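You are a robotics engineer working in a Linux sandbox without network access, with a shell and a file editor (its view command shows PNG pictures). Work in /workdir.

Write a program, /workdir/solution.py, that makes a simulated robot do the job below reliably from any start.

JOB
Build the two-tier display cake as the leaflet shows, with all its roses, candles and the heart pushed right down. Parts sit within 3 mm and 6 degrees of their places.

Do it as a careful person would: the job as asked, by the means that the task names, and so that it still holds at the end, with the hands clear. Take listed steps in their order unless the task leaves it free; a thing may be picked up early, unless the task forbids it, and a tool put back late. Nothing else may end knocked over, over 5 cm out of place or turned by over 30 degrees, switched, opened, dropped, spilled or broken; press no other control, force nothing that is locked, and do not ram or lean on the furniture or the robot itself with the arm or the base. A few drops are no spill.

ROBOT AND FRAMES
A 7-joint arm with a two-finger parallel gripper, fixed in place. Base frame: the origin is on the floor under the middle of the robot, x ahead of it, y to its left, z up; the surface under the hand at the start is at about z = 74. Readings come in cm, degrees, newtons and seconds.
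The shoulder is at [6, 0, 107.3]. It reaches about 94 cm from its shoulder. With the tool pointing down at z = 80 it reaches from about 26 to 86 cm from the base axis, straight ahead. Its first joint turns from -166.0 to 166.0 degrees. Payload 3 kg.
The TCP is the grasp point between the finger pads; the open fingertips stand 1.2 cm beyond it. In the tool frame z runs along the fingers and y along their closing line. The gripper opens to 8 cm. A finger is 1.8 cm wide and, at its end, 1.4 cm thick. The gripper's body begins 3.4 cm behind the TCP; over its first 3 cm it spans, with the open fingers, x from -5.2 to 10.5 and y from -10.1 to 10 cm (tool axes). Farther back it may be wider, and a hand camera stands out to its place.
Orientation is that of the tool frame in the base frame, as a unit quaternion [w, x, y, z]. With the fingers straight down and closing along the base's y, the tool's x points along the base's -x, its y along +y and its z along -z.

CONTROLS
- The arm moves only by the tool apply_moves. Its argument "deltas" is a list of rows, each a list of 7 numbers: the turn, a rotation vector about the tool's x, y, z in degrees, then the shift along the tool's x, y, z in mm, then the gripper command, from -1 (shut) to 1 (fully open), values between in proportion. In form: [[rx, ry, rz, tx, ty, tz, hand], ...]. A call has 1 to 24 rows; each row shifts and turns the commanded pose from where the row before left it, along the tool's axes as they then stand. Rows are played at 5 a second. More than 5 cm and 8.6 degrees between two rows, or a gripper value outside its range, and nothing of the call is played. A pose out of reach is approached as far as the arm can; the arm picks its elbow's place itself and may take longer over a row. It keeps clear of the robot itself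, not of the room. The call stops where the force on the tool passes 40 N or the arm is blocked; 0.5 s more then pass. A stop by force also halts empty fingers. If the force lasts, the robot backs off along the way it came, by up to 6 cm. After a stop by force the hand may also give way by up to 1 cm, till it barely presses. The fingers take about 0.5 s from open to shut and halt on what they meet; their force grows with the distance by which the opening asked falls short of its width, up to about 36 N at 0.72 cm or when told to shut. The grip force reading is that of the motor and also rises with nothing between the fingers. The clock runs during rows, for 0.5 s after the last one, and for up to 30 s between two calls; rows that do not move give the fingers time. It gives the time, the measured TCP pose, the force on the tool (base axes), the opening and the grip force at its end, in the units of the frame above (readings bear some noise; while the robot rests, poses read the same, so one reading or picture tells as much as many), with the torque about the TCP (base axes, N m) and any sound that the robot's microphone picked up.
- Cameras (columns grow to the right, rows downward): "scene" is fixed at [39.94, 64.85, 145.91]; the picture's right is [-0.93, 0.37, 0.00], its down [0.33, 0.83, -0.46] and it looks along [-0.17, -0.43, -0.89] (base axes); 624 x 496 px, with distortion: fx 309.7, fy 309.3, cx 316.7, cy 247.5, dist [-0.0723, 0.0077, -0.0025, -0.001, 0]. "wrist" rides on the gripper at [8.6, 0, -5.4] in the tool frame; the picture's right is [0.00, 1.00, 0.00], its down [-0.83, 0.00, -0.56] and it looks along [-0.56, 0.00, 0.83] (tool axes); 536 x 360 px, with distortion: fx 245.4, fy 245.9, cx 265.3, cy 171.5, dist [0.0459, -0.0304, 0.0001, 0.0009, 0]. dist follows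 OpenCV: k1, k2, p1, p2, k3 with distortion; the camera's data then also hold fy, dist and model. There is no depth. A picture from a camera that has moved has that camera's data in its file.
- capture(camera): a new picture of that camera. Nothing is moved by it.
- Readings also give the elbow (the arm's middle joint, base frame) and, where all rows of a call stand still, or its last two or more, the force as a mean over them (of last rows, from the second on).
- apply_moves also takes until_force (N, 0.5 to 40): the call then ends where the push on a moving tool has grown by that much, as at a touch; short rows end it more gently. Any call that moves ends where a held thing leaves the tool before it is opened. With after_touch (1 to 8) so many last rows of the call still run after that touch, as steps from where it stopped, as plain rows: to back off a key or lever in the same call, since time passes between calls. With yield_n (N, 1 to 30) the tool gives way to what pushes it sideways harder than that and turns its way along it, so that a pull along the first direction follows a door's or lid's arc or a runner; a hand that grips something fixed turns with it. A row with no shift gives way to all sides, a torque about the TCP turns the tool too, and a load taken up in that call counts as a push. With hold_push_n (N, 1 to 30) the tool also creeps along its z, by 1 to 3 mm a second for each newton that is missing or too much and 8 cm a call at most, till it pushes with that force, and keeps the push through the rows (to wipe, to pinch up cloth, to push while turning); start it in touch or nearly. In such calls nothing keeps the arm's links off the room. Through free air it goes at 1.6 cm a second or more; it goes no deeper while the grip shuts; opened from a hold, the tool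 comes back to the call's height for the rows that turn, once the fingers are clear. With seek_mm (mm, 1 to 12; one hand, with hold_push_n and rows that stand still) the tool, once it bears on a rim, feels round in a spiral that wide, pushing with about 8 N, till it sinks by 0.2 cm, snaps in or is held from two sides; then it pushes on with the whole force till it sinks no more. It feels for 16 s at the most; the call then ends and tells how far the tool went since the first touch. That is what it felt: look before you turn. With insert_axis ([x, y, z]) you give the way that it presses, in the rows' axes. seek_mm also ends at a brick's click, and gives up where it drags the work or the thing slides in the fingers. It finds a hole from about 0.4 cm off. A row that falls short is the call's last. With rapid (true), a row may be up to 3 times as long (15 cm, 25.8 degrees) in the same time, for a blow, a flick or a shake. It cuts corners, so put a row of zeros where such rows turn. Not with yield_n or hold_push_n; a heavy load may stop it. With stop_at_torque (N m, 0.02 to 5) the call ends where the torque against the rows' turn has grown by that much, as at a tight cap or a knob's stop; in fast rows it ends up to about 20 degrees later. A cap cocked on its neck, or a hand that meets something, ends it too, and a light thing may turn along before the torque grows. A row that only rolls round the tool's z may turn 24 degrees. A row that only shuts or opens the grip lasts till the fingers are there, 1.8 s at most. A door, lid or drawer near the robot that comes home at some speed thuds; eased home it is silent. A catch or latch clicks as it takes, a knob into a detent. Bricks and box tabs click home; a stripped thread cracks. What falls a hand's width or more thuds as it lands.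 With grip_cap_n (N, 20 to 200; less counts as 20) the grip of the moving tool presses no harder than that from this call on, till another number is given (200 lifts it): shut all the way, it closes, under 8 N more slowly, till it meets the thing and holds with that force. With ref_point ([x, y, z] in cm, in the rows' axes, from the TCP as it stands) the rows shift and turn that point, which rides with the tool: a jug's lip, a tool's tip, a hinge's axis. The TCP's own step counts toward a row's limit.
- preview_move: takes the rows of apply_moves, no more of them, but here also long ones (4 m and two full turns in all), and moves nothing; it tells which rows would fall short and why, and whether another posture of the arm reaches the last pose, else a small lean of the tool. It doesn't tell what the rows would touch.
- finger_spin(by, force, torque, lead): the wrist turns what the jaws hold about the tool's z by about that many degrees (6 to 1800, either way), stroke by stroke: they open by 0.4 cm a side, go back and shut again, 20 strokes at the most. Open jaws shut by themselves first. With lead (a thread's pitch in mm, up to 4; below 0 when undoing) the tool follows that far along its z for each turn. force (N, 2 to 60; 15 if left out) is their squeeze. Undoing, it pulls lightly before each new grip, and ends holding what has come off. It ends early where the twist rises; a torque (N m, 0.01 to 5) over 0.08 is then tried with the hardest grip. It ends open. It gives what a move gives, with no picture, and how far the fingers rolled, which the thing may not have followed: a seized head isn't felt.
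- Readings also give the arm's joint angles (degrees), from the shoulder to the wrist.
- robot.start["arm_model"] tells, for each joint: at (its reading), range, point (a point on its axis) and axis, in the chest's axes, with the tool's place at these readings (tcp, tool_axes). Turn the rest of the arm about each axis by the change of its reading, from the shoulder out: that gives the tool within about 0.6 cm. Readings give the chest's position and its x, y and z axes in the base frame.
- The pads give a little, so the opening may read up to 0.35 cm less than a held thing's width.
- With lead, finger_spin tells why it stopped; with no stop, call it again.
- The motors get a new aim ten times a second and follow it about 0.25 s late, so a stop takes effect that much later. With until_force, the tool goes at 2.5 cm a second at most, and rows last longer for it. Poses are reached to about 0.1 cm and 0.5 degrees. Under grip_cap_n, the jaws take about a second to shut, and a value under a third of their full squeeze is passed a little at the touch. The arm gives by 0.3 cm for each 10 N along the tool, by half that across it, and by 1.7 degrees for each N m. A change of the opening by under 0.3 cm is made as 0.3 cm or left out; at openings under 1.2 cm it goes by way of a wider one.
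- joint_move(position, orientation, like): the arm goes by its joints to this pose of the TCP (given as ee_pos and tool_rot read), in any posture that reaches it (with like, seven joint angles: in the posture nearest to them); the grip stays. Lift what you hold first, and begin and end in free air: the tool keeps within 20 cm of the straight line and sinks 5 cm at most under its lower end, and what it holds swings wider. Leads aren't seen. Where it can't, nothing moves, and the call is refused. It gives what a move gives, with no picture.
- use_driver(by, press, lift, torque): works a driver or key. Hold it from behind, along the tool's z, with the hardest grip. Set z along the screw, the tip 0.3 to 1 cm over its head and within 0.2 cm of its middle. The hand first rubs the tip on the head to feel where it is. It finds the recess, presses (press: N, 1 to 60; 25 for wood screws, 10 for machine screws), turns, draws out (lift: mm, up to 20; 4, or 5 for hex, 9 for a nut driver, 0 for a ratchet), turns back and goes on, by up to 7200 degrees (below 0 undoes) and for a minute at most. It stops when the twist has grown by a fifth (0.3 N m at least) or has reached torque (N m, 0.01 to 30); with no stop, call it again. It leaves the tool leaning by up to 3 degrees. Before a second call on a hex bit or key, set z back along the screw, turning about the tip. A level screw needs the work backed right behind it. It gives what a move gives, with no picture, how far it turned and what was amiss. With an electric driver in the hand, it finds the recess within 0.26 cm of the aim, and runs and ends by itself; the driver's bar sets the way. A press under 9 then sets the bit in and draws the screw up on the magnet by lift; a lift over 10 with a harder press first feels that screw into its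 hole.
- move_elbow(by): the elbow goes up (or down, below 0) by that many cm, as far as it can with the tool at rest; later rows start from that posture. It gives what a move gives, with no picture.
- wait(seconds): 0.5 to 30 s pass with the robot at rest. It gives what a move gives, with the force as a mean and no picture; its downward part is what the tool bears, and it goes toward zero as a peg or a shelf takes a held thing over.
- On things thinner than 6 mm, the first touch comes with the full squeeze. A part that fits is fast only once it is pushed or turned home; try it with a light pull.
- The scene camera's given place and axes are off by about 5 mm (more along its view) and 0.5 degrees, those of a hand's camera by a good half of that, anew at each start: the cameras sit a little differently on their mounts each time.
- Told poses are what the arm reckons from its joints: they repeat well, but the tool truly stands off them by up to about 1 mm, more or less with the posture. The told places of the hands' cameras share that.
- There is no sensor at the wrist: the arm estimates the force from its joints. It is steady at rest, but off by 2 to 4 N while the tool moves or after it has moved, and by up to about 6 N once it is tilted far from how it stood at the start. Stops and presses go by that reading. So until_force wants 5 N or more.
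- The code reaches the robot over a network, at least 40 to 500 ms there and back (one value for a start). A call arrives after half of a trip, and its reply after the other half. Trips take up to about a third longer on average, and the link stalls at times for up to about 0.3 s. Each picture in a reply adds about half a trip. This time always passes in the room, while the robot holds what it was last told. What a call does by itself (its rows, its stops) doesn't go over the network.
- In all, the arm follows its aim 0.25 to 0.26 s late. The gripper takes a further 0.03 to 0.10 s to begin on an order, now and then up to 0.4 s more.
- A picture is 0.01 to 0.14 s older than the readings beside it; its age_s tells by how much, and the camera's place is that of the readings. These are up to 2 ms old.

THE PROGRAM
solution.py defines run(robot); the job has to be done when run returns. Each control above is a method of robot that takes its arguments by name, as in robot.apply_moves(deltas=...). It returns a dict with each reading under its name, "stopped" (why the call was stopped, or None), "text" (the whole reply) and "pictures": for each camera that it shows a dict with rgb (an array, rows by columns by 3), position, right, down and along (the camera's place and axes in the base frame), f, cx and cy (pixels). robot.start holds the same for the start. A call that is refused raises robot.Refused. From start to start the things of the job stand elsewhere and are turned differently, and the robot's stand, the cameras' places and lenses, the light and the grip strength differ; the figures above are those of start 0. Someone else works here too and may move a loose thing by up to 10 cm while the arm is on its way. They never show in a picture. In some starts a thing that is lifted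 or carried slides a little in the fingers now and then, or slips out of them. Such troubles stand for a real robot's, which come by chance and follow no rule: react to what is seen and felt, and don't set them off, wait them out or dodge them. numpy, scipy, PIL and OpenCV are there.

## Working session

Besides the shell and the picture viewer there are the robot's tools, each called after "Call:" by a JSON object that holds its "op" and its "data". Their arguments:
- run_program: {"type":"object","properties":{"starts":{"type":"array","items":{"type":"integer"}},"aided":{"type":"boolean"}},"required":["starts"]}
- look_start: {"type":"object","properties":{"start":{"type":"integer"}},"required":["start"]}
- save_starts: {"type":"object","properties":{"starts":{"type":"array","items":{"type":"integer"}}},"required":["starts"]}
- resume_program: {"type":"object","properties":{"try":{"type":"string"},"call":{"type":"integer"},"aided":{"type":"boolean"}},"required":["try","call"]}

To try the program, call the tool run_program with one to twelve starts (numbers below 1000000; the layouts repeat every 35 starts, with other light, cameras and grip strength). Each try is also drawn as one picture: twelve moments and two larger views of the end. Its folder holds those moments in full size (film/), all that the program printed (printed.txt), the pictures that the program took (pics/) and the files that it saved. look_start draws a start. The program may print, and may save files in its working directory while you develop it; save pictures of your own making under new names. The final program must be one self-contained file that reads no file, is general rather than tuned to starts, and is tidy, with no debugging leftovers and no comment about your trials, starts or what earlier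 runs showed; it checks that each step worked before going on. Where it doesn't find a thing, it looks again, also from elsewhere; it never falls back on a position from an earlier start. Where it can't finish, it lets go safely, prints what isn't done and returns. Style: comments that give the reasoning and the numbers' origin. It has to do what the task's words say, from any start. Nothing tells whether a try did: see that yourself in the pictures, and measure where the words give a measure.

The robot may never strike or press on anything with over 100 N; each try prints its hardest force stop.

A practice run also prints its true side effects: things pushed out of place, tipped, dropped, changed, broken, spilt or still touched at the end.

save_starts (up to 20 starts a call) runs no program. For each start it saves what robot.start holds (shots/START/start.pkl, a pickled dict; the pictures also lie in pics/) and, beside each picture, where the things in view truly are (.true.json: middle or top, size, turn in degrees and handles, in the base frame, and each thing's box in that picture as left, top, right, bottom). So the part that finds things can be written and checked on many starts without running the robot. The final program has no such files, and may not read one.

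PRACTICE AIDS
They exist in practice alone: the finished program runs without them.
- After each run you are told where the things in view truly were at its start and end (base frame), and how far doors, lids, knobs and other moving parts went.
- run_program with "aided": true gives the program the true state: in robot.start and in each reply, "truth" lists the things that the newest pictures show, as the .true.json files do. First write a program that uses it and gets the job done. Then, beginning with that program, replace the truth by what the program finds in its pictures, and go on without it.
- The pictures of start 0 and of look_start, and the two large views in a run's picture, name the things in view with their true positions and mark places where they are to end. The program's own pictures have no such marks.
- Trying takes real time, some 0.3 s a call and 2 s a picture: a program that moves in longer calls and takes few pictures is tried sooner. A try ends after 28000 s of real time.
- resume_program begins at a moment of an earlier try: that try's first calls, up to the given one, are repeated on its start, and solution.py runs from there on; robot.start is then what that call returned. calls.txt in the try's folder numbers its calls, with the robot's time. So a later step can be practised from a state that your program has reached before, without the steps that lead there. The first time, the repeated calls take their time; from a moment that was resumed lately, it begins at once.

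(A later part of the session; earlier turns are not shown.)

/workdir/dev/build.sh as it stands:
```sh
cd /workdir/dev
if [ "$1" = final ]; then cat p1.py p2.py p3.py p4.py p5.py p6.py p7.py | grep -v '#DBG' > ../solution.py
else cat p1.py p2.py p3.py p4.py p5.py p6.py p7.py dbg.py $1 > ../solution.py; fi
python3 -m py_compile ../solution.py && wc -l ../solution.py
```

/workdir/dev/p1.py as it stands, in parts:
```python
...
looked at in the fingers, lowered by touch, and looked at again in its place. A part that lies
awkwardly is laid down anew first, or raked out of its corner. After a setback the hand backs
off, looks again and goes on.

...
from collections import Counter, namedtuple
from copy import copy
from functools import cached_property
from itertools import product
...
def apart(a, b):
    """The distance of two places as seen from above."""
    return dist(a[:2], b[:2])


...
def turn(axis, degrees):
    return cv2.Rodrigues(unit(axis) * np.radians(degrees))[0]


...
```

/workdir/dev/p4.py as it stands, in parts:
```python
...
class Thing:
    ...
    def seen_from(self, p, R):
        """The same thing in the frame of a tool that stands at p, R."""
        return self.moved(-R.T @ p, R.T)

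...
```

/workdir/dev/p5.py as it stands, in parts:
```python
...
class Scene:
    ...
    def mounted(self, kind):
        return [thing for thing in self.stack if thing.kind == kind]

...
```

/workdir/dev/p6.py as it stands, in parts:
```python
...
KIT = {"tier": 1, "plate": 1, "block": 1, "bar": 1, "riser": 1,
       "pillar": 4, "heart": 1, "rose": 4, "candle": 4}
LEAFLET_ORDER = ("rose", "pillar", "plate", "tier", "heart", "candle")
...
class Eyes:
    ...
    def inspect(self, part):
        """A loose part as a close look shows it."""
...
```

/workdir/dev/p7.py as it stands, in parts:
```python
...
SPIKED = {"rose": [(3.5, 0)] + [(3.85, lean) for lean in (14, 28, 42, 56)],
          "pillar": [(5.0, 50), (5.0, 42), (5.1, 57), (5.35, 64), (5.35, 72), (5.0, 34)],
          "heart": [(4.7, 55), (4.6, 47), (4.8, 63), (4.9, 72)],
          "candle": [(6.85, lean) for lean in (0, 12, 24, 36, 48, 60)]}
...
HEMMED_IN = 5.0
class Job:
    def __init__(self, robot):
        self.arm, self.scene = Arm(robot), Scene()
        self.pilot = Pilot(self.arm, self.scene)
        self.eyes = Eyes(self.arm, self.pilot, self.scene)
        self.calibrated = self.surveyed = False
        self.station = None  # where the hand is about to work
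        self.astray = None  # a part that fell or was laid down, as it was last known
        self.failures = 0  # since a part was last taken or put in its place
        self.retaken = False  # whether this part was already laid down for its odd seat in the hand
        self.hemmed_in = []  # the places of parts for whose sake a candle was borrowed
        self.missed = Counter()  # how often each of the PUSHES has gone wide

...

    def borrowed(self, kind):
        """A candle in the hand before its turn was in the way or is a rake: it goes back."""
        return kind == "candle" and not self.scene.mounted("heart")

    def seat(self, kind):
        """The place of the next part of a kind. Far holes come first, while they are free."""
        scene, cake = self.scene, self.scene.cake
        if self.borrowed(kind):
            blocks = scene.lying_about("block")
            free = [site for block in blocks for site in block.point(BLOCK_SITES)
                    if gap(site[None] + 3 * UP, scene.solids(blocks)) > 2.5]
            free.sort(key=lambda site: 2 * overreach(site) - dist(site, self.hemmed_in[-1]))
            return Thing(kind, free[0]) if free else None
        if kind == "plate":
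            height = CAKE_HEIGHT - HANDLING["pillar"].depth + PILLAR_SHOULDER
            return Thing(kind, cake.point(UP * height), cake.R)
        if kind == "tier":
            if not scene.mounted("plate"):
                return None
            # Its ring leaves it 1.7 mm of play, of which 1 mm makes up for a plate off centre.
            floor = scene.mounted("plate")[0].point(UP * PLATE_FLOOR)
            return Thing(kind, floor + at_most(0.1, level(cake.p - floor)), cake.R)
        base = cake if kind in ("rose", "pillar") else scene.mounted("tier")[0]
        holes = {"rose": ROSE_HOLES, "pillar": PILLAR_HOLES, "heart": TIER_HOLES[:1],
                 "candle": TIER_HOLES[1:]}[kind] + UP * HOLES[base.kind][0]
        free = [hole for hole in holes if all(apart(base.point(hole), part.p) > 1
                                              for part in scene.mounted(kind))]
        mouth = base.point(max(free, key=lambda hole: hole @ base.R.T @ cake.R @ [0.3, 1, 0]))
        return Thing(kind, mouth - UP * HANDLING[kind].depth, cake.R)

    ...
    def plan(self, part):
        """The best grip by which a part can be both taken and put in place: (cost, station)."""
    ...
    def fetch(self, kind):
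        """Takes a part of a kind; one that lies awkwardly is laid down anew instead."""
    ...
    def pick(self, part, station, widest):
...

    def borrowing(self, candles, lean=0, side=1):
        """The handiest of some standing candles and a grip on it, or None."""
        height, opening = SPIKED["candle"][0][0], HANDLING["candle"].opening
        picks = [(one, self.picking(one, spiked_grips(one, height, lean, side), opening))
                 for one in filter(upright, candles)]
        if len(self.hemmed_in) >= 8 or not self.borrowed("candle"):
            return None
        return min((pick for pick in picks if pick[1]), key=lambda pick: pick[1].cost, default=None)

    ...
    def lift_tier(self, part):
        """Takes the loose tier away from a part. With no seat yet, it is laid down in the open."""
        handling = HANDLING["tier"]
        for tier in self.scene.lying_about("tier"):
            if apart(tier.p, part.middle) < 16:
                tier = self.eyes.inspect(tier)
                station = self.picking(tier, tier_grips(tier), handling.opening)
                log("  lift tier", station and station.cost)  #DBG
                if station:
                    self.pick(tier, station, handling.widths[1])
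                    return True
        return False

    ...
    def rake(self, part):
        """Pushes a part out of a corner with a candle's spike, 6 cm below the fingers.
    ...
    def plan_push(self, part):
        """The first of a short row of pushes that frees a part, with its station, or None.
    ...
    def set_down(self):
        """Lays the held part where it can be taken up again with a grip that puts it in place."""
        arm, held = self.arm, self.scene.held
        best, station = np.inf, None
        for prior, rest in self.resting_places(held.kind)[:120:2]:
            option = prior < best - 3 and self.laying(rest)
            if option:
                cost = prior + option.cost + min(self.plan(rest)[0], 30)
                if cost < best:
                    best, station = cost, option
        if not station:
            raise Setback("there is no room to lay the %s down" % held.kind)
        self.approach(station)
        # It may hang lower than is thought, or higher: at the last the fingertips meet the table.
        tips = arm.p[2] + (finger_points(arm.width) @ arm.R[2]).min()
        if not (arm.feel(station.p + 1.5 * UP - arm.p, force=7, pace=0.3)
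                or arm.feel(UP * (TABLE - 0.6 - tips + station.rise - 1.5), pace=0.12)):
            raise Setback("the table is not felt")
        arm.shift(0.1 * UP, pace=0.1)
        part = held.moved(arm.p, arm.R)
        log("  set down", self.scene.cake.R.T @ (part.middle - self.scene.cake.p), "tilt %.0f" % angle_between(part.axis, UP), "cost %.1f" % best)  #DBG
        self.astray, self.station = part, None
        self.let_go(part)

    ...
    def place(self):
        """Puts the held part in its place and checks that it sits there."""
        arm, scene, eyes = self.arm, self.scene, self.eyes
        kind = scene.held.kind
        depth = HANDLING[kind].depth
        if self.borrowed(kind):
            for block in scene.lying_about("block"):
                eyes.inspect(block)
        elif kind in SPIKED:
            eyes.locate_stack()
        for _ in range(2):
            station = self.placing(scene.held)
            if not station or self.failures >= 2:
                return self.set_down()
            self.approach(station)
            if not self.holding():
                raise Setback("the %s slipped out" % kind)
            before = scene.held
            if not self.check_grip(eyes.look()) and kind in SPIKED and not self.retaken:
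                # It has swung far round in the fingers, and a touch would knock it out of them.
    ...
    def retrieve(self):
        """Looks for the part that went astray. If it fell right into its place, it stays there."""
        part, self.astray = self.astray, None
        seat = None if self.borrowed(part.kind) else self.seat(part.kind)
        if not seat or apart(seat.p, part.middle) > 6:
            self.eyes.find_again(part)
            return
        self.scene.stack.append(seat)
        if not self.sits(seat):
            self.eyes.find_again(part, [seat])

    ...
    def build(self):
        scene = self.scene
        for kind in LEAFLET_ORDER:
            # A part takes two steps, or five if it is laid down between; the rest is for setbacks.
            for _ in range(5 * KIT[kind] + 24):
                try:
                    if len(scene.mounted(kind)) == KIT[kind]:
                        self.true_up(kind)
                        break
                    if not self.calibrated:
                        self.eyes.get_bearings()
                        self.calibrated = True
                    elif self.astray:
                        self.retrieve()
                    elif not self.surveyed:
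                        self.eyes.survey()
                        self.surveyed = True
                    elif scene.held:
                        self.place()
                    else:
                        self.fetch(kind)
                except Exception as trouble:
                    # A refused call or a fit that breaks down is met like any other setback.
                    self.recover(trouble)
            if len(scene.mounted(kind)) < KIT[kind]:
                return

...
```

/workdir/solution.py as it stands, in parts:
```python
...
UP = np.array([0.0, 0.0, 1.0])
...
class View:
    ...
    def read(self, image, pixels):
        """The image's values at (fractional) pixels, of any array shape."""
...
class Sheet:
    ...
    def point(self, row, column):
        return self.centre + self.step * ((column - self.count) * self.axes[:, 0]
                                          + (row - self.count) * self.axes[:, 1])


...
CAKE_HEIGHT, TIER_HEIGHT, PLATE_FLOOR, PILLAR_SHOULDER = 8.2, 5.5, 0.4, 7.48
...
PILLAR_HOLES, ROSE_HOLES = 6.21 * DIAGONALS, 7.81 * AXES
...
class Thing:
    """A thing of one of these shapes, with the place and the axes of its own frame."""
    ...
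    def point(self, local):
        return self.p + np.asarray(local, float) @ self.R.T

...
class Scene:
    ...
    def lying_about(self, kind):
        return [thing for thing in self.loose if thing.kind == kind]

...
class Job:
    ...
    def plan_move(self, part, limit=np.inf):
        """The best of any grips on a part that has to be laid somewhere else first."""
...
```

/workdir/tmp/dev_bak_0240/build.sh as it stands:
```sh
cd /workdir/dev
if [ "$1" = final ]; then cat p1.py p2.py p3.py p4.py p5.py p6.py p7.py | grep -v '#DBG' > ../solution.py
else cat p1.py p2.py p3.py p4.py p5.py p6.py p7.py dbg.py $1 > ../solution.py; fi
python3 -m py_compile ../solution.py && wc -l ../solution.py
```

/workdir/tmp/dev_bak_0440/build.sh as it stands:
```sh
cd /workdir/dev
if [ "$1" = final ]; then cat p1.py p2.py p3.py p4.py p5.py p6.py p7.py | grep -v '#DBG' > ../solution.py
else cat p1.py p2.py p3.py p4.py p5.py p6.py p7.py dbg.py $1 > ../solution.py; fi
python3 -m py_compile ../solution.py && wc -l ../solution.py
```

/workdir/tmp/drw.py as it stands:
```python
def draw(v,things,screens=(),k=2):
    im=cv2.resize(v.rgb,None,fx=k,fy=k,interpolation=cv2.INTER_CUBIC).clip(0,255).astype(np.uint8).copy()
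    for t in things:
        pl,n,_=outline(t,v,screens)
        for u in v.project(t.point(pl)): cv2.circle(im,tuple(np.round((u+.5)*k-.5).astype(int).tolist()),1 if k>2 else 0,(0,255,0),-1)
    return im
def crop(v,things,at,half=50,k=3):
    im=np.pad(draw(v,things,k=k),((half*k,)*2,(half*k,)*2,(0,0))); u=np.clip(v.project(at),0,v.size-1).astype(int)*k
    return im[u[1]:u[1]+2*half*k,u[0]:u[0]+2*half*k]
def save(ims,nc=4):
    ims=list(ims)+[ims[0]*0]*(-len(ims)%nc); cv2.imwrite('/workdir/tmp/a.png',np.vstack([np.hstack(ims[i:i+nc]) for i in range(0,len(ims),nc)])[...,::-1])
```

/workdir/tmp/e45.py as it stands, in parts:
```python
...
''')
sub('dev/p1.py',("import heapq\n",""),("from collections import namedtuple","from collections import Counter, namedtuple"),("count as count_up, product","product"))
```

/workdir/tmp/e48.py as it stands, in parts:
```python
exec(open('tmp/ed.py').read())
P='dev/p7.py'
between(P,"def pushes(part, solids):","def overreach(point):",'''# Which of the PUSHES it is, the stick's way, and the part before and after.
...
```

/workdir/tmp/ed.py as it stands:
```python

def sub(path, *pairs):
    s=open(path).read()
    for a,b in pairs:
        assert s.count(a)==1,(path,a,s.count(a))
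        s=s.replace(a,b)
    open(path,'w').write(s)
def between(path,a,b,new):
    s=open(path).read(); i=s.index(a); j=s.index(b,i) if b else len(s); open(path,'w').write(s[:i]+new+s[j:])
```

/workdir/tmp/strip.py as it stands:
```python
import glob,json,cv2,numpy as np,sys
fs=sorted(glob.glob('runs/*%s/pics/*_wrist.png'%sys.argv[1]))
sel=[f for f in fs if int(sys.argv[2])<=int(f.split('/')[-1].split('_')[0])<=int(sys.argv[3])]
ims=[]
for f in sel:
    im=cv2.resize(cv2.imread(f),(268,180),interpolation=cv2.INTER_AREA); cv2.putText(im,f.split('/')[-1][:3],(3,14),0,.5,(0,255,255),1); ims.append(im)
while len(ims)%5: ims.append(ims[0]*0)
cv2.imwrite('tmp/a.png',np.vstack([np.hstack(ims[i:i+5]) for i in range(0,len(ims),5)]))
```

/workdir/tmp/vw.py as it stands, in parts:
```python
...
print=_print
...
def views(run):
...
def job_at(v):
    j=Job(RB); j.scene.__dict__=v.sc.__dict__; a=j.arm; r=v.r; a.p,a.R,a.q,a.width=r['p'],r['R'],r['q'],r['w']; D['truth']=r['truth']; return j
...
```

View /workdir/runs/078_start303/film.png

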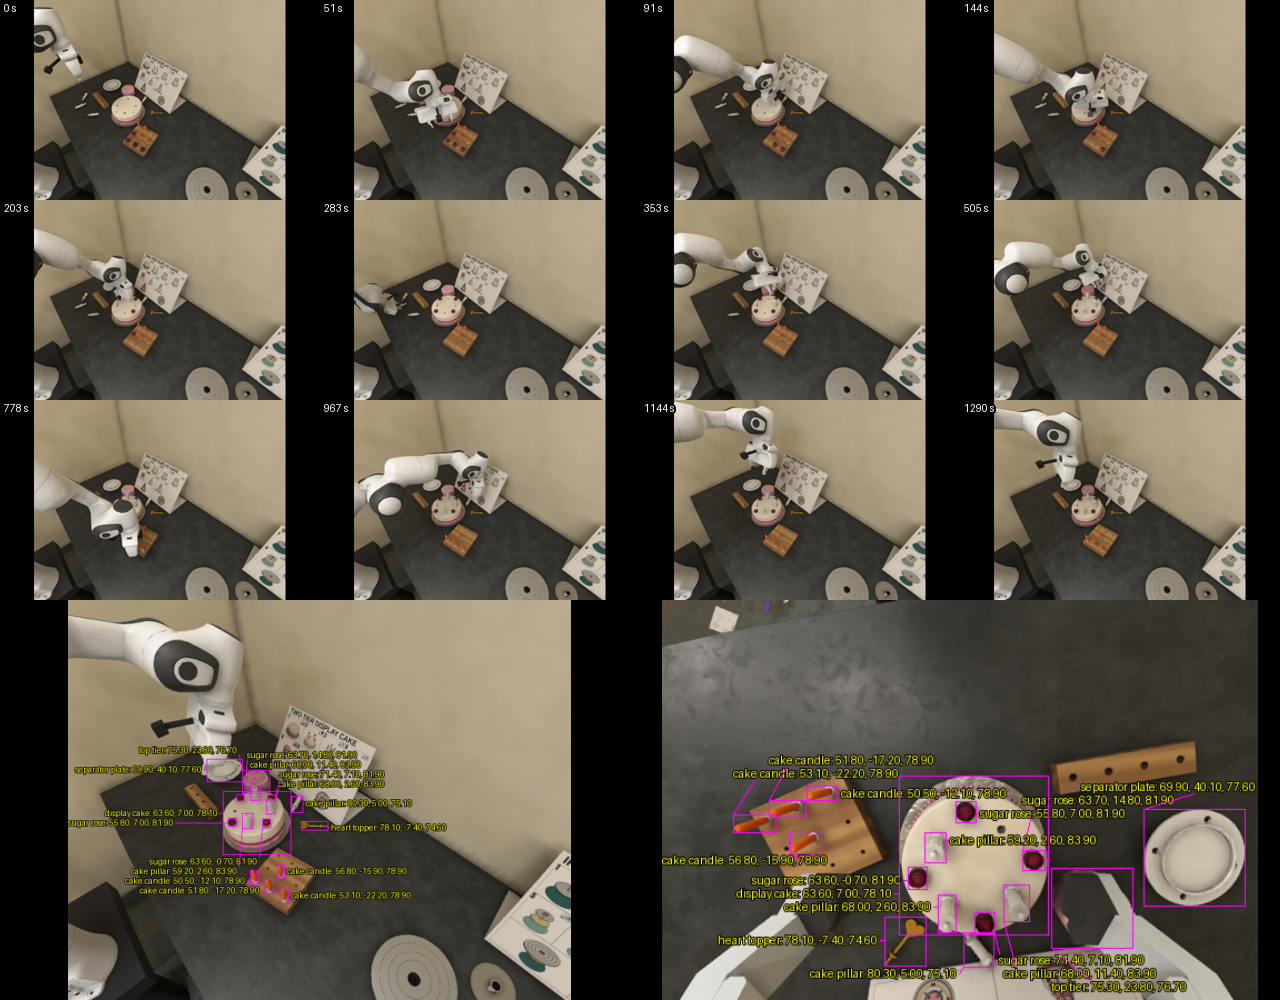

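```bash
cd /workdir && python3 tmp/strip.py 078_start303 200 345; cat tmp/vw.py | head -40; sed -n 255,330p runs/078_start303/calls.txt | cut -c1-110 | tr '\n' ';' | cut -c1-2500
```

```text
import glob,sys
exec(open('/workdir/solution.py').read().replace('_run = run','')); exec(open('/workdir/tmp/drw.py').read())
print=_print
def log(*a): print(*a)
def views(run):
    d=sorted(glob.glob('/workdir/runs/*%s/views.pkl'%run))[-1]; f=open(d,'rb'); out=[]
    while True:
        try: r=pickle.load(f)
        except EOFError: return out
        v=View(r['pic'],r['mount'],r['gains']); v.hide_fingers(r['p'],r['R'],r['w']); v.r=r; sc=Scene()
        for g in ('fixtures','stack','loose'): setattr(sc,g,[Thing(*t) for t in r[g]])
        for w in r['walls']:
            o=(Box if 'axes' in w else Can).__new__(Box if 'axes' in w else Can); o.__dict__=dict(w,size=999); sc.walls.append(o)
        sc.held=Thing(*r['held'][0]) if r['held'] else None; v.sc=sc; v.held=[sc.held.moved(r['p'],r['R'])] if sc.held else []; out.append(v)
class RB:
    start=dict(ee_pos=[40,26,111.5],tool_rot=[0,0,1,0],gripper_width=8,wrist_force=[0,0,0]); start['joint angles']=[37,-22,0,135,0,67,37]; Refused=KeyError
def job_at(v):
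    j=Job(RB); j.scene.__dict__=v.sc.__dict__; a=j.arm; r=v.r; a.p,a.R,a.q,a.width=r['p'],r['R'],r['q'],r['w']; D['truth']=r['truth']; return j
if __name__=='__main__':
    V=views(sys.argv[1]); ims=[]; k=float(sys.argv[3]) if len(sys.argv)>3 else 1
    for i in eval(sys.argv[2]):
        v=V[i]; im=draw(v,v.sc.things()+v.held,v.sc.solids() if 0 else (),k=int(np.ceil(k))); im=cv2.resize(im,(int(536*k),int(360*k)),interpolation=cv2.INTER_AREA); cv2.putText(im,str(i),(5,20),0,.6,(255,255,0),2); ims.append(im)
    save(ims,min(len(ims),int(sys.argv[4]) if len(sys.argv)>4 else 3))
255 465.3 s capture;256 468.0 s apply_moves;257 469.4 s joint_move;258 470.8 s joint_move;259 472.1 s joint_move;260 473.5 s joint_move;261 475.1 s apply_moves;262 475.2 s capture;263 505.1 s apply_moves;264 506.2 s joint_move;265 508.1 s joint_move;266 508.2 s capture;267 510.3 s apply_moves;268 513.9 s apply_moves;269 514.0 s capture;270 517.3 s apply_moves;271 518.1 s apply_moves;272 518.9 s apply_moves;273 520.9 s apply_moves;274 522.5 s apply_moves;275 524.1 s apply_moves;276 526.0 s apply_moves;277 553.0 s apply_moves;278 555.1 s joint_move;279 557.3 s joint_move;280 558.1 s apply_moves;281 558.2 s capture;282 558.4 s capture;283 561.9 s apply_moves;284 566.7 s apply_moves;285 567.7 s apply_moves;286 569.5 s apply_moves;287 571.1 s apply_moves;288 573.0 s joint_move;289 573.0 s capture;290 575.5 s apply_moves;291 575.5 s capture;292 577.9 s apply_moves;293 578.0 s capture;294 610.5 s apply_moves;295 610.6 s capture;296 610.7 s capture;297 614.2 s apply_moves;298 616.6 s apply_moves;299 617.6 s apply_moves;300 619.4 s apply_moves;301 621.0 s apply_moves;302 622.7 s joint_move;303 622.8 s capture;304 625.4 s apply_moves;305 625.5 s capture;306 627.9 s apply_moves;307 628.0 s capture;308 661.0 s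 joint_move;309 661.9 s apply_moves;310 662.0 s capture;311 662.1 s capture;312 665.7 s apply_moves;313 668.1 s apply_moves;314 669.1 s apply_moves;315 670.9 s apply_moves;316 673.0 s apply_moves;317 673.1 s capture;318 676.5 s apply_moves;319 676.6 s capture;320 679.6 s apply_moves;321 679.7 s capture;322 688.4 s joint_move;323 690.9 s joint_move;324 692.1 s apply_moves;325 692.1 s capture;326 693.7 s apply_moves;327 695.4 s joint_move;328 697.0 s joint_move;329 699.5 s joint_move;330 700.5 s apply_moves;
```

View /workdir/tmp/a.png

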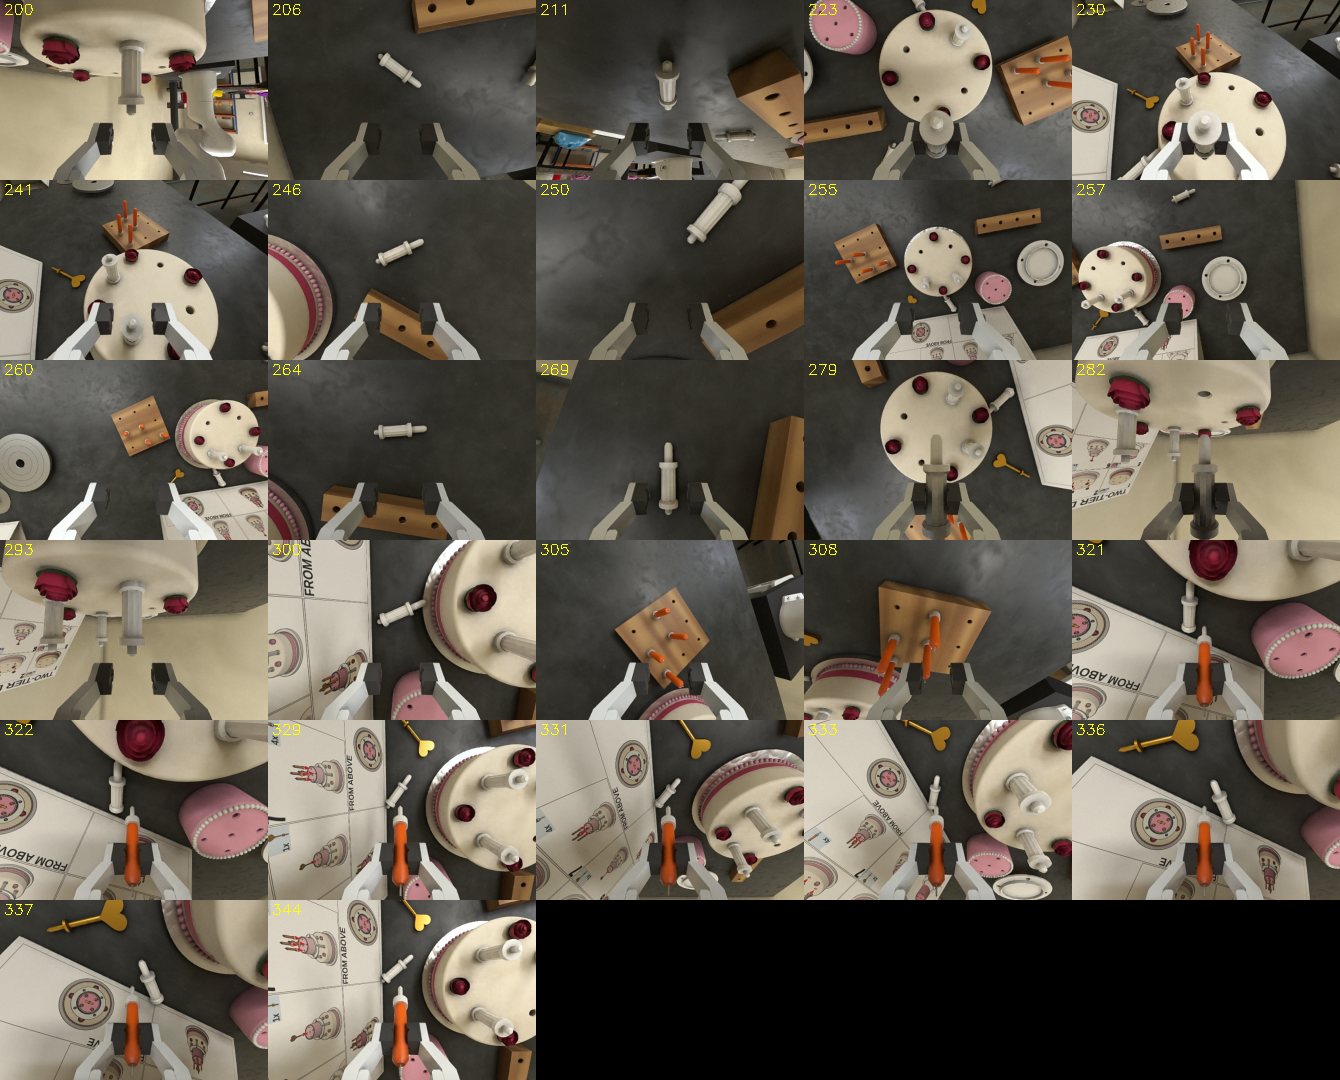

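```bash
cd /workdir && cp tmp/debug_v3.py solution.py && ls -d runs/07[4-7]* | tr '\n' ' '; cat > tmp/q20.py <<'EOF'
import sys; A=sys.argv[1:]; sys.argv=['x']
exec(open('tmp/vw.py').read().split("if __name__")[0])
def log(*a): pass
for run in A:
    V=views(run)
    i0=next(i for i,v in enumerate(V) if len(v.sc.lying_about('pillar'))==4 and v.sc.lying_about('heart'))
    j=job_at(V[i0]); sc=j.scene; rel=lambda t: tuple(np.round(sc.cake.R.T@(t.middle-sc.cake.p)).astype(int)[:2].tolist())
    cake=sc.cake
    roses=[Thing('rose',cake.point(h+UP*(CAKE_HEIGHT-2.4)),cake.R) for h in ROSE_HOLES]
    pil=sorted([Thing('pillar',cake.point(h+UP*(CAKE_HEIGHT-2.45)),cake.R) for h in PILLAR_HOLES],key=lambda t:-(cake.R.T@(t.p-cake.p))@[.3,1,0])[:3]
    out=[]
    for part in sc.lying_about('pillar')+sc.lying_about('heart'):
        c=[]
        for extra in (roses+pil,roses,[]):
            sc.stack=[cake]+extra
            c.append(j.plan_move(part)[0])
            if c[0]<3: break
        if c[0]>=3: out.append("%s%s %s"%(part.kind[0],rel(part),np.round(c,1)))
    print(run,' | '.join(out),flush=True)
EOF
OMP_NUM_THREADS=1 python3 tmp/q20.py $(ls -d runs/075* | sed 's#runs/##' | head -6) > tmp/o1.txt 2>&1 &
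OMP_NUM_THREADS=1 python3 tmp/q20.py $(ls -d runs/075* | sed 's#runs/##' | tail -n +7) 077_start217 > tmp/o2.txt 2>&1; wait; cat tmp/o1.txt tmp/o2.txt
```

```text
runs/074_start147 runs/075_start155 runs/075_start156 runs/075_start162 runs/075_start163 runs/075_start164 runs/075_start165 runs/075_start167 runs/075_start169 runs/075_start173 runs/075_start174 runs/075_start180 runs/075_start182 runs/076_start198 runs/076_start209 runs/076_start211 runs/076_start217 runs/077_start198 runs/077_start209 runs/077_start211 runs/077_start217 075_start155 p(1, 16) [inf inf inf]
075_start156 p(-26, 2) [3.2 3.2 3.2] | p(-6, 15) [inf inf inf]
075_start162 p(-3, 16) [inf inf 2.5]
075_start163 p(-2, 15) [inf inf 2.2]
075_start164 h(8, 16) [inf inf inf]
075_start165 p(2, 16) [inf inf 2.1]
075_start167 p(-2, 14) [inf inf inf]
075_start169 p(-18, 1) [3.5 3.5 3.5] | p(-18, -5) [8.3 8.3 8.3]
075_start173 p(-19, 1) [3.6 3.6 3.6]
075_start174 h(20, 12) [inf 6.6 6.6]
075_start180 p(-27, 22) [inf inf inf] | p(-18, 0) [3.5 3.5 3.5] | h(32, 16) [inf inf inf]
075_start182 p(-27, 20) [inf inf inf] | p(-6, 16) [inf inf inf]
077_start217 p(-27, 20) [inf inf inf] | p(-6, 16) [inf inf inf]
```

```bash
cd /workdir && sed -n 1,135p dev/p4.py; sed -n 190,274p dev/p5.py
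```

```text
# --------------------------------------------------------------------------------------
# The things' shapes, as convex pieces (cm, measured on close pictures and by touch)
# --------------------------------------------------------------------------------------

class Turned:
    """A round piece, given by (height, radius) along the thing's own z."""

    def __init__(self, colour, *profile):
        self.colour = colour
        heights, radii = np.array(profile, float).T
        self.low, self.high, self.radius = heights[0], heights[-1], radii.max()
        circle = np.array([heading(a) for a in range(0, 360, 18 if self.radius < 2 else 6)])
        self.corners = np.vstack([circle * r + UP * z for z, r in profile])

    def solid(self, p, R):
        return Can(p + R[:, 2] * self.low, p + R[:, 2] * self.high, self.radius)


class Angular:
    """Any other convex piece, given by its corners."""

    def __init__(self, colour, corners):
        self.colour, self.corners = colour, corners

    def solid(self, p, R):
        low, high = self.corners.min(0), self.corners.max(0)
        return Box(p + R @ (low + high) / 2, R, high - low)


def brick(colour, length, width, height):
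    return Angular(colour, box_skin((-length / 2, length / 2), (-width / 2, width / 2),
                                    (0, height), 4))


def heart_half(side):
    """A round lobe with the heart's point, 0.84 thick."""
    circle = map(heading, range(0, 360, 20))
    edge = [(side * 0.87 + 0.88 * x, 8.67 + 0.88 * z) for x, z, _ in circle] + [(0, 6.56)]
    return Angular("gold", np.array([(x, y, z) for x, z in edge for y in (-0.42, 0.42)]))


# Spiked parts have their origin at the spike's tip, the others in the middle of their foot.
# The first piece has the colour that the thing is sought by.
SHAPES = {
    "rose": [Turned("red", (2.8, 1.16), (3.3, 1.3), (3.8, 1.19), (4.1, 0.88)),
             Turned("green", (2.4, 0.85), (2.75, 1.26), (2.8, 1.26)),
             Turned("white", (0, 0.05), (0.47, 0.27), (2.4, 0.27))],
    "pillar": [Turned("white", (3.17, 0.85), (6.72, 0.85)),
               Turned("white", (0.04, 0.3), (0.45, 0.5), (2.45, 0.5)),
               Turned("white", (2.45, 1.1), (2.97, 1.1), (3.17, 0.85)),
               Turned("white", (6.72, 0.85), (6.97, 1.1), (7.48, 1.1)),
               Turned("white", (7.48, 0.4), (8.15, 0.4), (8.36, 0.25))],
    "candle": [Turned("orange", (3.5, 0.55), (8.4, 0.55), (8.73, 0.3)),
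               Turned("white", (2.6, 0.76), (3.5, 0.76)),
               Turned("white", (0, 0.05), (0.38, 0.24), (2.6, 0.24))],
    "heart": [heart_half(1), heart_half(-1),
              Turned("gold", (2.75, 0.23), (6.9, 0.23)),
              Turned("gold", (2.4, 0.67), (2.75, 0.67)),
              Turned("gold", (0, 0.05), (0.4, 0.21), (2.4, 0.21))],
    "plate": [Turned("white", (0, 7.5), (0.4, 7.5)), Turned("white", (0.4, 5.5), (1.2, 5.5))],
    "tier": [Turned("pink", (5.4, 4.3), (5.9, 4.3)), Turned("pale", (0, 5), (5, 5), (5.3, 4.85)),
             Turned("pale", (5.35, 4.78), (5.6, 4.87), (5.85, 4.72))],
    "cake": [Turned("white", (1.2, 9.9), (8.2, 9.9)), Turned("white", (0, 11.8), (1.2, 11.8))],
    "block": [brick("wood", 15, 15, 3)],
    "bar": [brick("wood", 20, 4.5, 3)],
    "riser": [Turned("wood", (0, 3.8), (3, 3.8))],
    "leaflet": [brick("white", 42, 0.4, 29.7)]}


class Thing:
    """A thing of one of these shapes, with the place and the axes of its own frame."""

    def __init__(self, kind, p, R=np.eye(3)):
        self.kind, self.p, self.R = kind, np.asarray(p, float), R
        self.pieces = SHAPES[kind]

    def point(self, local):
        return self.p + np.asarray(local, float) @ self.R.T

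    def moved(self, shift, R=np.eye(3), about=np.zeros(3)):
        return Thing(self.kind, about + R @ (self.p - about) + shift, R @ self.R)

    def seen_from(self, p, R):
        """The same thing in the frame of a tool that stands at p, R."""
        return self.moved(-R.T @ p, R.T)

    @property
    def axis(self):
        return self.R[:, 2]

    @property
    def yaw(self):
        return azimuth(self.R[:, 0])

    @cached_property
    def bodies(self):
        return [self.point(piece.corners) for piece in self.pieces]

    @cached_property
    def corners(self):
        return np.vstack(self.bodies)

    @cached_property
    def middle(self):
        corners = np.vstack([piece.corners for piece in self.pieces])
        return self.point((corners.min(0) + corners.max(0)) / 2)

    @cached_property
    def solids(self):
        return [piece.solid(self.p, self.R) for piece in self.pieces]


# --------------------------------------------------------------------------------------
# Fitting a shape's outline to the edges in pictures
# --------------------------------------------------------------------------------------

# How far off a first guess may be (cm and degrees, in the base's axes).
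ON_SURFACE = np.array([2, 2, 0.02, 0.3, 0.3, 15])
ANY_POSE = np.array([2, 2, 2, 25, 25, 25])
STANDING = np.array([0.6, 0.6, 0.05, 1, 1, 1])
# Pixels within which edges are sought, pass by pass.
NEAR, WIDE = (6, 4, 3, 2, 2), (10, 6, 4, 3, 2, 2)
# With fewer points of its outline in sight, two for each unknown, a thing counts as hidden.
GLIMPSE = 12


def outline(thing, view, screens):
    """Visible points on a thing's outline: own-frame places, outward normals, their pieces."""
    found, hulls = [], []
    for number, body in enumerate(thing.bodies):
        if ((body - view.place) @ view.axes[:, 2]).min() < 1:
            continue
        pixels = view.project(body)
            while way and (np.abs(arm.q - out).max() < 1 or self.swing_is_free(arm.q, way[0])):
                out = way.pop(0)
                self.swing(out)
                log("    swing ends off by %.0f" % np.abs(arm.q - out).max()) if np.abs(arm.q - out).max() > 4 else 0  #DBG
            if not way:
                return
            log("    new route")  #DBG
        raise Setback("the arm does not take the planned postures")

    def travel(self, p, R, posture):
        """Takes the hand to a pose by a free way."""
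        arm = self.arm
        if angle_of(arm.R.T @ R) > 60 or not self.line_is_free(p, R, posture):
            self.swing_over(p, R, posture)
        if dist(p, arm.p) > 0.3 or angle_of(arm.R.T @ R) > 1.5:
            arm.must(arm.glide(p, R))

    def viewpoint(self, target, distance, slants, avoid, wide):
        """An easy pose from which the camera sees `target` in the middle of its picture.

        `avoid` lists camera places that were used already: a new view should differ.
        `wide` is a direction that the picture's long side should follow, or None.
        """
        choices, solids = [], self.scene.solids()
        for slant in slants:
            for side in range(0, 360, 45) if slant else [0]:
                out = UP * np.cos(np.radians(slant)) + heading(side) * np.sin(np.radians(slant))
                eye = target + out * distance
                if any(angle_between(out, used - target) < 20 for used in avoid):
                    continue
                hidden = 6 * (gap(np.linspace(target + 5.5 * out, eye, 20), solids) < 0.5)
                for roll in range(0, 360, 20):
                    # Aimed 7 degrees off, since the fingers fill the picture's lower edge.
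                    R = frame(-out, heading(roll)) @ turn([1, 0, 0], -7) @ CAMERA_AXES.T
                    p = eye - R @ CAMERA_PLACE
                    q = best_posture(p, R)
                    if q is not None:
                        cost = (strain(q) + np.abs(q - self.arm.q).max() / 60 + hidden
                                + abs(slant - slants[0]) / 6)
                        if wide is not None:
                            cost += 8 * (1 - abs(R[:, 1] @ wide))
                        choices.append((cost, p, R, q))
        for _, p, R, q in sorted(choices, key=lambda c: c[0]):
            if min(self.room(p, R, self.arm.width)) > 2.5 and arm_gap(q, solids) > 2:
                return p, R, q
        return None

    def choose(self, candidates, opening, work, rise, stroke=None):
        """The best of some working poses, each given as (cost, p, R), or None.

        The hand must be able to come straight down to it from `rise` above, keeping 3 mm from
        all things but the fingers' own work, which they need only miss. With a `stroke`, what
        it holds counts as a finger, and it must also be able to go that way and up again.
        """
        best, tall = None, [solid for solid in self.scene.solids() if solid.size > 3.4]
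        for prior, p, R in sorted(candidates, key=lambda c: c[0]):
            if best and prior >= best.cost:
                break
            # A rough test first, for speed: a few points of the hand against the big things.
            if gap(HAND_BODY[::11] @ R.T + p, tall, 0.3) < 0.3:
                continue
            prior += 3 * sum(dist(p, other.p) < 1.5 and angle_of(R.T @ other.R) < 15
                             for other in self.shunned)
            q = best_posture(p, R)
            if q is None or (best and prior + strain(q) / 2 >= best.cost):
                continue
            poses = [(p + UP * h, R) for h in np.linspace(0, rise, int(rise / 1.5) + 2)]
            onward = [] if stroke is None else ([(p + stroke * t, R) for t in (0.25, 0.5, 0.75)]
                                                + [(above + stroke, R) for above, _ in poses])
            least = 3.0
            for number, pose in enumerate(poses + onward):
                clear, close = self.room(*pose, opening, work, laden=bool(onward))
                least = min(least, clear if close > 0.08 or number >= len(poses) else 0)
                if least < 0.3:
                    break
            track = least >= 0.3 and self.slide(q, onward) is not None and self.slide(q, poses)
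            if track:
                cost = prior + max(strain(q), strain(track[-1])) / 2 + 3 * max(0, 1.2 - least) ** 2
                if (not best or cost < best.cost) and any(self.exits(*poses[-1], track[-1])):
                    best = Station(cost, p, R, opening, rise, track[-1])
        return best


# A working pose, the fingers' opening, and the posture of the arm `rise` cm above the pose.
Station = namedtuple("Station", "cost p R opening rise posture")
```

```bash
cd /workdir && cp -r dev tmp/dev_bak_0915 && cat > tmp/e1.py <<'EOF'
exec(open('tmp/ed.py').read())
sub('dev/p1.py',
("from copy import copy\n", "from contextlib import contextmanager\nfrom copy import copy\n"),
("""awkwardly is laid down anew first, or raked out of its corner. After a setback the hand backs
off, looks again and goes on.""",
"""awkwardly is laid down anew first, or raked out of its corner; one behind the cake, while that is
still bare. After a setback the hand backs off, looks again and goes on."""))
sub('dev/p7.py',
("""        self.missed = Counter()""",
"""        self.tried_early = []  # the places from which a part was to be moved before its turn
        self.missed = Counter()"""),
('''    def borrowed(self, kind):
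        """A candle in the hand before its turn was in the way or is a rake: it goes back."""
        return kind == "candle" and not self.scene.mounted("heart")
''',
'''    def lacking(self, kind):
        """The kinds that come before this one in the leaflet, once for each part still to go on."""
        return [other for other in LEAFLET_ORDER[:LEAFLET_ORDER.index(kind)]
                for _ in range(KIT[other] - len(self.scene.mounted(other)))]

    def borrowed(self, kind):
        """A candle in the hand before its turn was in the way or is a rake: it goes back."""
        return kind == "candle" and bool(self.lacking(kind))

    @contextmanager
    def foreseen(self, kind):
        """For a while, the scene is as it will be when the turn of a kind has come."""
        scene, lacking = self.scene, self.lacking(kind)
        stack, loose = scene.stack, scene.loose
        scene.stack, scene.loose = list(stack), [one for one in loose if one.kind not in lacking]
        try:
            for other in lacking:
                scene.stack.append(self.seat(other))
            yield
        finally:
            scene.stack, scene.loose = stack, loose
'''),
("""            if not scene.mounted("plate"):
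                return None
""", ""),
('''    def borrowing(self, candles, lean=0, side=1):
''',
'''    def shut_in(self, part):
        """Whether the growing cake will bar the hand, 20 cm wide, from a pillar or the heart."""
        if part.kind not in ("pillar", "heart") or apart(part.middle, self.scene.cake.p) > 25:
            return False
        with self.foreseen("plate" if part.kind == "pillar" else "heart"):
            return not self.plan_move(part, HEMMED_IN)[1]

    def clear_behind(self):
        """While the cake is bare, moves out a part that it would shut in. Tells whether it tried.

        Each place gets two tries, and all together six; what stays is tried again in its turn.
        """
        if len(self.scene.stack) > 1 or len(self.tried_early) >= 6:
            return False
        for part in filter(self.shut_in, self.scene.loose):
            if sum(dist(part.middle, place) < 1 for place in self.tried_early) < 2:
                self.tried_early.append(part.middle)
                part = self.eyes.inspect(part)
                station = self.plan_move(part, HEMMED_IN)[1]
                log("clear", part.kind, self.scene.cake.R.T @ (part.middle - self.scene.cake.p), station and station.cost)  #DBG
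                if station:
                    self.pick(part, station, np.inf)
                    self.set_down()
                else:
                    self.rake(part)
                return True
        return False

    def borrowing(self, candles, lean=0, side=1):
'''),
('''        """Takes the loose tier away from a part. With no seat yet, it is laid down in the open."""''',
 '''        """Takes the loose tier away from a part. Before its turn, it is laid down in the open."""'''),
("""                cost = prior + option.cost + min(self.plan(rest)[0], 30)
""",
"""                with self.foreseen(held.kind):
                    cost = prior + option.cost + min(self.plan(rest)[0], 30)
"""),
("""                eyes.inspect(block)
        elif kind in SPIKED:
""",
"""                eyes.inspect(block)
        elif self.lacking(kind):
            return self.set_down()
        elif kind in SPIKED:
"""),
("""        seat = None if self.borrowed(part.kind) else self.seat(part.kind)
""",
"""        seat = None if self.lacking(part.kind) else self.seat(part.kind)
"""),
("""                    else:
                        self.fetch(kind)
""",
"""                    elif not self.clear_behind():
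                        self.fetch(kind)
"""))
EOF
python3 tmp/e1.py && bash dev/build.sh && cat > tmp/q21.py <<'EOF'
import sys; A=sys.argv[1:]; sys.argv=['x']
exec(open('tmp/vw.py').read().split("if __name__")[0])
L=[]
def log(*a): L.append(a)
for run in A:
    V=views(run)
    i0=next(i for i,v in enumerate(V) if len(v.sc.lying_about('pillar'))==4 and v.sc.lying_about('heart'))
    j=job_at(V[i0]); sc=j.scene; rel=lambda t: tuple(np.round(sc.cake.R.T@(t.middle-sc.cake.p)).astype(int)[:2].tolist())
    out=[]; t=time.time(); S=list(filter(j.shut_in,sc.loose)); t=time.time()-t
    for part in S:
        c,st=j.plan_move(part,HEMMED_IN); s="%s%s "%(part.kind[0],rel(part))
        if st: s+="grip %.1f"%c
        else:
            t1=time.time(); L.clear()
            for lean,side in ((0,1),(30,1),(30,-1)):
                loan=j.borrowing(sc.lying_about('candle'),lean,side)
                if not loan: s+="noloan "; continue
                candle,station=loan; sc.held=candle.seen_from(station.p,station.R); f=j.plan_push(part); sc.held=None
                if f: s+="rake lean %d %s cost %.1f"%(lean,L[-1][1:],f[1].cost); break
            s+=" %.0fs"%(time.time()-t1)
        out.append(s)
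    print(run,"%.0fs"%t,' | '.join(out),flush=True)
EOF
OMP_NUM_THREADS=1 python3 tmp/q21.py $(ls -d runs/075* | sed 's#runs/##' | head -6) > tmp/o1.txt 2>&1 &
OMP_NUM_THREADS=1 python3 tmp/q21.py $(ls -d runs/075* | sed 's#runs/##' | tail -n +7) 077_start211 > tmp/o2.txt 2>&1; wait; cat tmp/o1.txt tmp/o2.txt; for s in runs/075*; do echo $s $(grep -c raked $s/log.txt); done | tr '\n' ';'
```

```text
2904 ../solution.py
075_start155 1s p(1, 16) rake lean 0 (3.0, 3, array([ 8.33, 15.01,  1.11]), (2.2, 0.92, 0)) cost 0.8 4s
075_start156 1s p(-6, 15) rake lean 0 (16.5, 34, array([11.91, 12.88,  1.09]), (4.6, 1.1, 90)) cost 0.8 39s
075_start162 1s p(-3, 16) grip 2.5
075_start163 1s p(-2, 15) grip 2.2
075_start164 2s h(8, 16) rake lean 0 (3.0, 4, array([12.86, 14.42,  0.59]), (8.67, 2.0, 90)) cost 1.2 5s
075_start165 1s p(2, 16) grip 2.1
075_start167 2s p(-2, 14) rake lean 0 (3.0, 9, array([11.35, 10.46,  1.11]), (4.6, 1.1, 90)) cost 0.1 10s
075_start169 3s p(-18, -5) rake lean 0 (3.0, 5, array([-20.34,  -3.06,   1.1 ]), (7.72, 0.85, 180)) cost 3.8 34s
075_start173 2s 
075_start174 2s h(20, 12) rake lean 0 (3.0, 4, array([15.71, 12.38,  0.58]), (3.6, 0.47, 90)) cost 1.5 5s
075_start180 1s 
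075_start182 1s p(-6, 16) rake lean 0 (12.0, 28, array([-16.66,  -0.04,   1.1 ]), (4.6, 1.1, 90)) cost 0.6 35s
077_start211 2s 
runs/075_start155 2;runs/075_start156 6;runs/075_start162 3;runs/075_start163 25;runs/075_start164 2;runs/075_start165 3;runs/075_start167 4;runs/075_start169 3;runs/075_start173 1;runs/075_start174 14;runs/075_start180 2;runs/075_start182 7;
```

```bash
cd /workdir && cat > tmp/e1.py <<'EOF'
exec(open('tmp/ed.py').read())
sub('dev/p7.py',
('''        if part.kind not in ("pillar", "heart") or apart(part.middle, self.scene.cake.p) > 25:
            return False
''',
'''        place = part.seen_from(self.scene.cake.p, self.scene.cake.R).middle
        if part.kind not in ("pillar", "heart") or place[1] < 0 or np.linalg.norm(place) > 25:
            return False
'''))
EOF
python3 tmp/e1.py && bash dev/build.sh
```

```text
2905 ../solution.py
```

Call:
{"op": "run_program", "data": {"starts": [233,226], "aided": true}}

```text
start 233: the program ran to its end; ended at 1113 s after 640 calls; force stops 0; side effects: none; picture: runs/079_start233/film.png
truly, at the start (base frame, cm): cake pillar middle [40.7, 37.5, 75.1], turned -99.0 degrees; sugar rose middle [50.6, -12.2, 76.7], turned -76.0 degrees; cake pillar middle [47.0, 45.1, 75.1], turned 133.0 degrees; sugar rose middle [51.8, -17.2, 76.7], turned -76.0 degrees; cake pillar middle [78.8, 8.6, 75.4], turned 115.0 degrees; sugar rose middle [53.1, -22.3, 76.7], turned -76.0 degrees; cake pillar middle [44.4, 22.5, 75.1], turned 54.0 degrees; sugar rose middle [55.6, -10.9, 76.7], turned -76.0 degrees; separator plate middle [69.9, 40.1, 77.6], turned -66.0 degrees; top tier middle [75.3, 23.8, 76.7], turned -90.0 degrees; heart topper middle [78.1, -7.4, 74.6], turned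 -138.0 degrees; cake candle middle [56.9, -16.0, 78.9], turned -76.0 degrees; cake candle middle [58.2, -21.0, 78.9], turned -76.0 degrees; cake candle middle [60.6, -9.6, 78.9], turned -76.0 degrees; cake candle middle [61.9, -14.7, 78.9], turned -76.0 degrees; display cake middle [63.6, 7.0, 78.1], turned -90.0 degrees
truly, at the end (base frame, cm): cake pillar middle [68.0, 2.6, 83.9], turned -117.0 degrees; sugar rose middle [63.5, -0.8, 81.9], turned 126.0 degrees; cake pillar middle [59.3, 11.4, 83.9], turned -8.0 degrees; cake pillar middle [59.2, 2.6, 83.9], turned 152.0 degrees; sugar rose middle [55.8, 7.0, 81.9], turned 125.0 degrees; separator plate middle [63.7, 7.1, 87.8], turned 180.0 degrees; top tier middle [63.6, 7.0, 90.3], turned -180.0 degrees; heart topper middle [63.6, 7.0, 95.5], turned 92.0 degrees; cake candle middle [66.0, 9.5, 95.0], turned -126.0 degrees; cake candle middle [66.0, 4.6, 95.0], turned 176.0 degrees; cake candle middle [61.2, 4.6, 95.0], turned -6.0 degrees; cake candle middle [61.2, 9.4, 95.0], turned 114.0 degrees; display cake middle [63.6, 7.0, 78.1], turned -90.0 degrees; pillar block middle [54.6, 31.5, 75.5], turned -90.0 degrees; decoration block middle [56.9, -16.0, 75.5], turned -76.0 degrees
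The cake is built.
VERDICT ro2 0.07 t0 | pi3 0.05 t0 | pl1 0.14 t0 y0 | ti1 0.05 t0 y0 | he1 0.02 t0 y2 | ca4 0.13 t0

start 226: the program ran to its end; ended at 2453 s after 1019 calls; force stops 0; side effects: none; picture: runs/079_start226/film.png
truly, at the start (base frame, cm): cake pillar middle [3.1, 64.4, 75.1], turned -3.0 degrees; sugar rose middle [49.7, 25.7, 76.7], turned -14.0 degrees; cake pillar middle [26.9, 73.5, 75.1], turned -6.0 degrees; sugar rose middle [54.7, 24.5, 76.7], turned -14.0 degrees; cake pillar middle [50.4, 68.2, 75.1], turned 156.0 degrees; sugar rose middle [59.8, 23.2, 76.7], turned -14.0 degrees; cake pillar middle [10.3, 60.9, 75.1], turned -34.0 degrees; sugar rose middle [51.0, 30.8, 76.7], turned -14.0 degrees; separator plate middle [24.0, 84.6, 77.6], turned -22.0 degrees; top tier middle [38.1, 72.9, 76.7], turned -46.0 degrees; heart topper middle [64.4, 47.8, 74.6], turned -83.0 degrees; cake candle middle [56.0, 29.5, 78.9], turned -14.0 degrees; cake candle middle [61.0, 28.3, 78.9], turned -14.0 degrees; cake candle middle [52.2, 35.8, 78.9], turned -14.0 degrees; cake candle middle [57.3, 34.6, 78.9], turned -14.0 degrees; pillar block middle [19.9, 64.4, 75.5], turned -45.0 degrees
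truly, at the end (base frame, cm): cake pillar middle [43.6, 59.7, 83.9], turned 24.0 degrees; sugar rose middle [49.1, 59.0, 81.9], turned 20.0 degrees; cake pillar middle [43.6, 47.2, 83.9], turned 104.0 degrees; sugar rose middle [38.0, 47.9, 81.9], turned 10.0 degrees; cake pillar middle [37.3, 53.5, 83.9], turned 134.0 degrees; sugar rose middle [38.1, 59.0, 81.9], turned -159.0 degrees; cake pillar middle [49.8, 53.4, 83.9], turned -106.0 degrees; sugar rose middle [49.1, 47.9, 81.9], turned 141.0 degrees; separator plate middle [21.7, 90.7, 76.8], turned -22.0 degrees; top tier middle [38.1, 72.9, 76.7], turned -46.0 degrees; heart topper middle [64.4, 47.8, 74.6], turned -83.0 degrees; cake candle middle [59.4, 23.0, 78.9], turned -6.0 degrees; cake candle middle [54.4, 24.3, 78.9], turned -175.0 degrees; cake candle middle [62.0, 33.1, 78.9], turned -135.0 degrees; cake candle middle [57.0, 34.4, 78.9], turned -14.0 degrees; display cake middle [43.6, 53.5, 78.1], turned -45.0 degrees
Not in place: 1 of 1 plate, 1 of 1 tier, 1 of 1 heart, 4 of 4 candle. | 1x the pillar is not where it was. | 1x the plate is not where it was. | 14x the hand can't get at the plate.
VERDICT ro4 0.06 t0 | pi4 0.07 t0 | pl1 44.57 t17 y23 | ti1 24.38 t0 y-1 | he1 30.04 t93 y-38 | ca4 35.25 t0
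```

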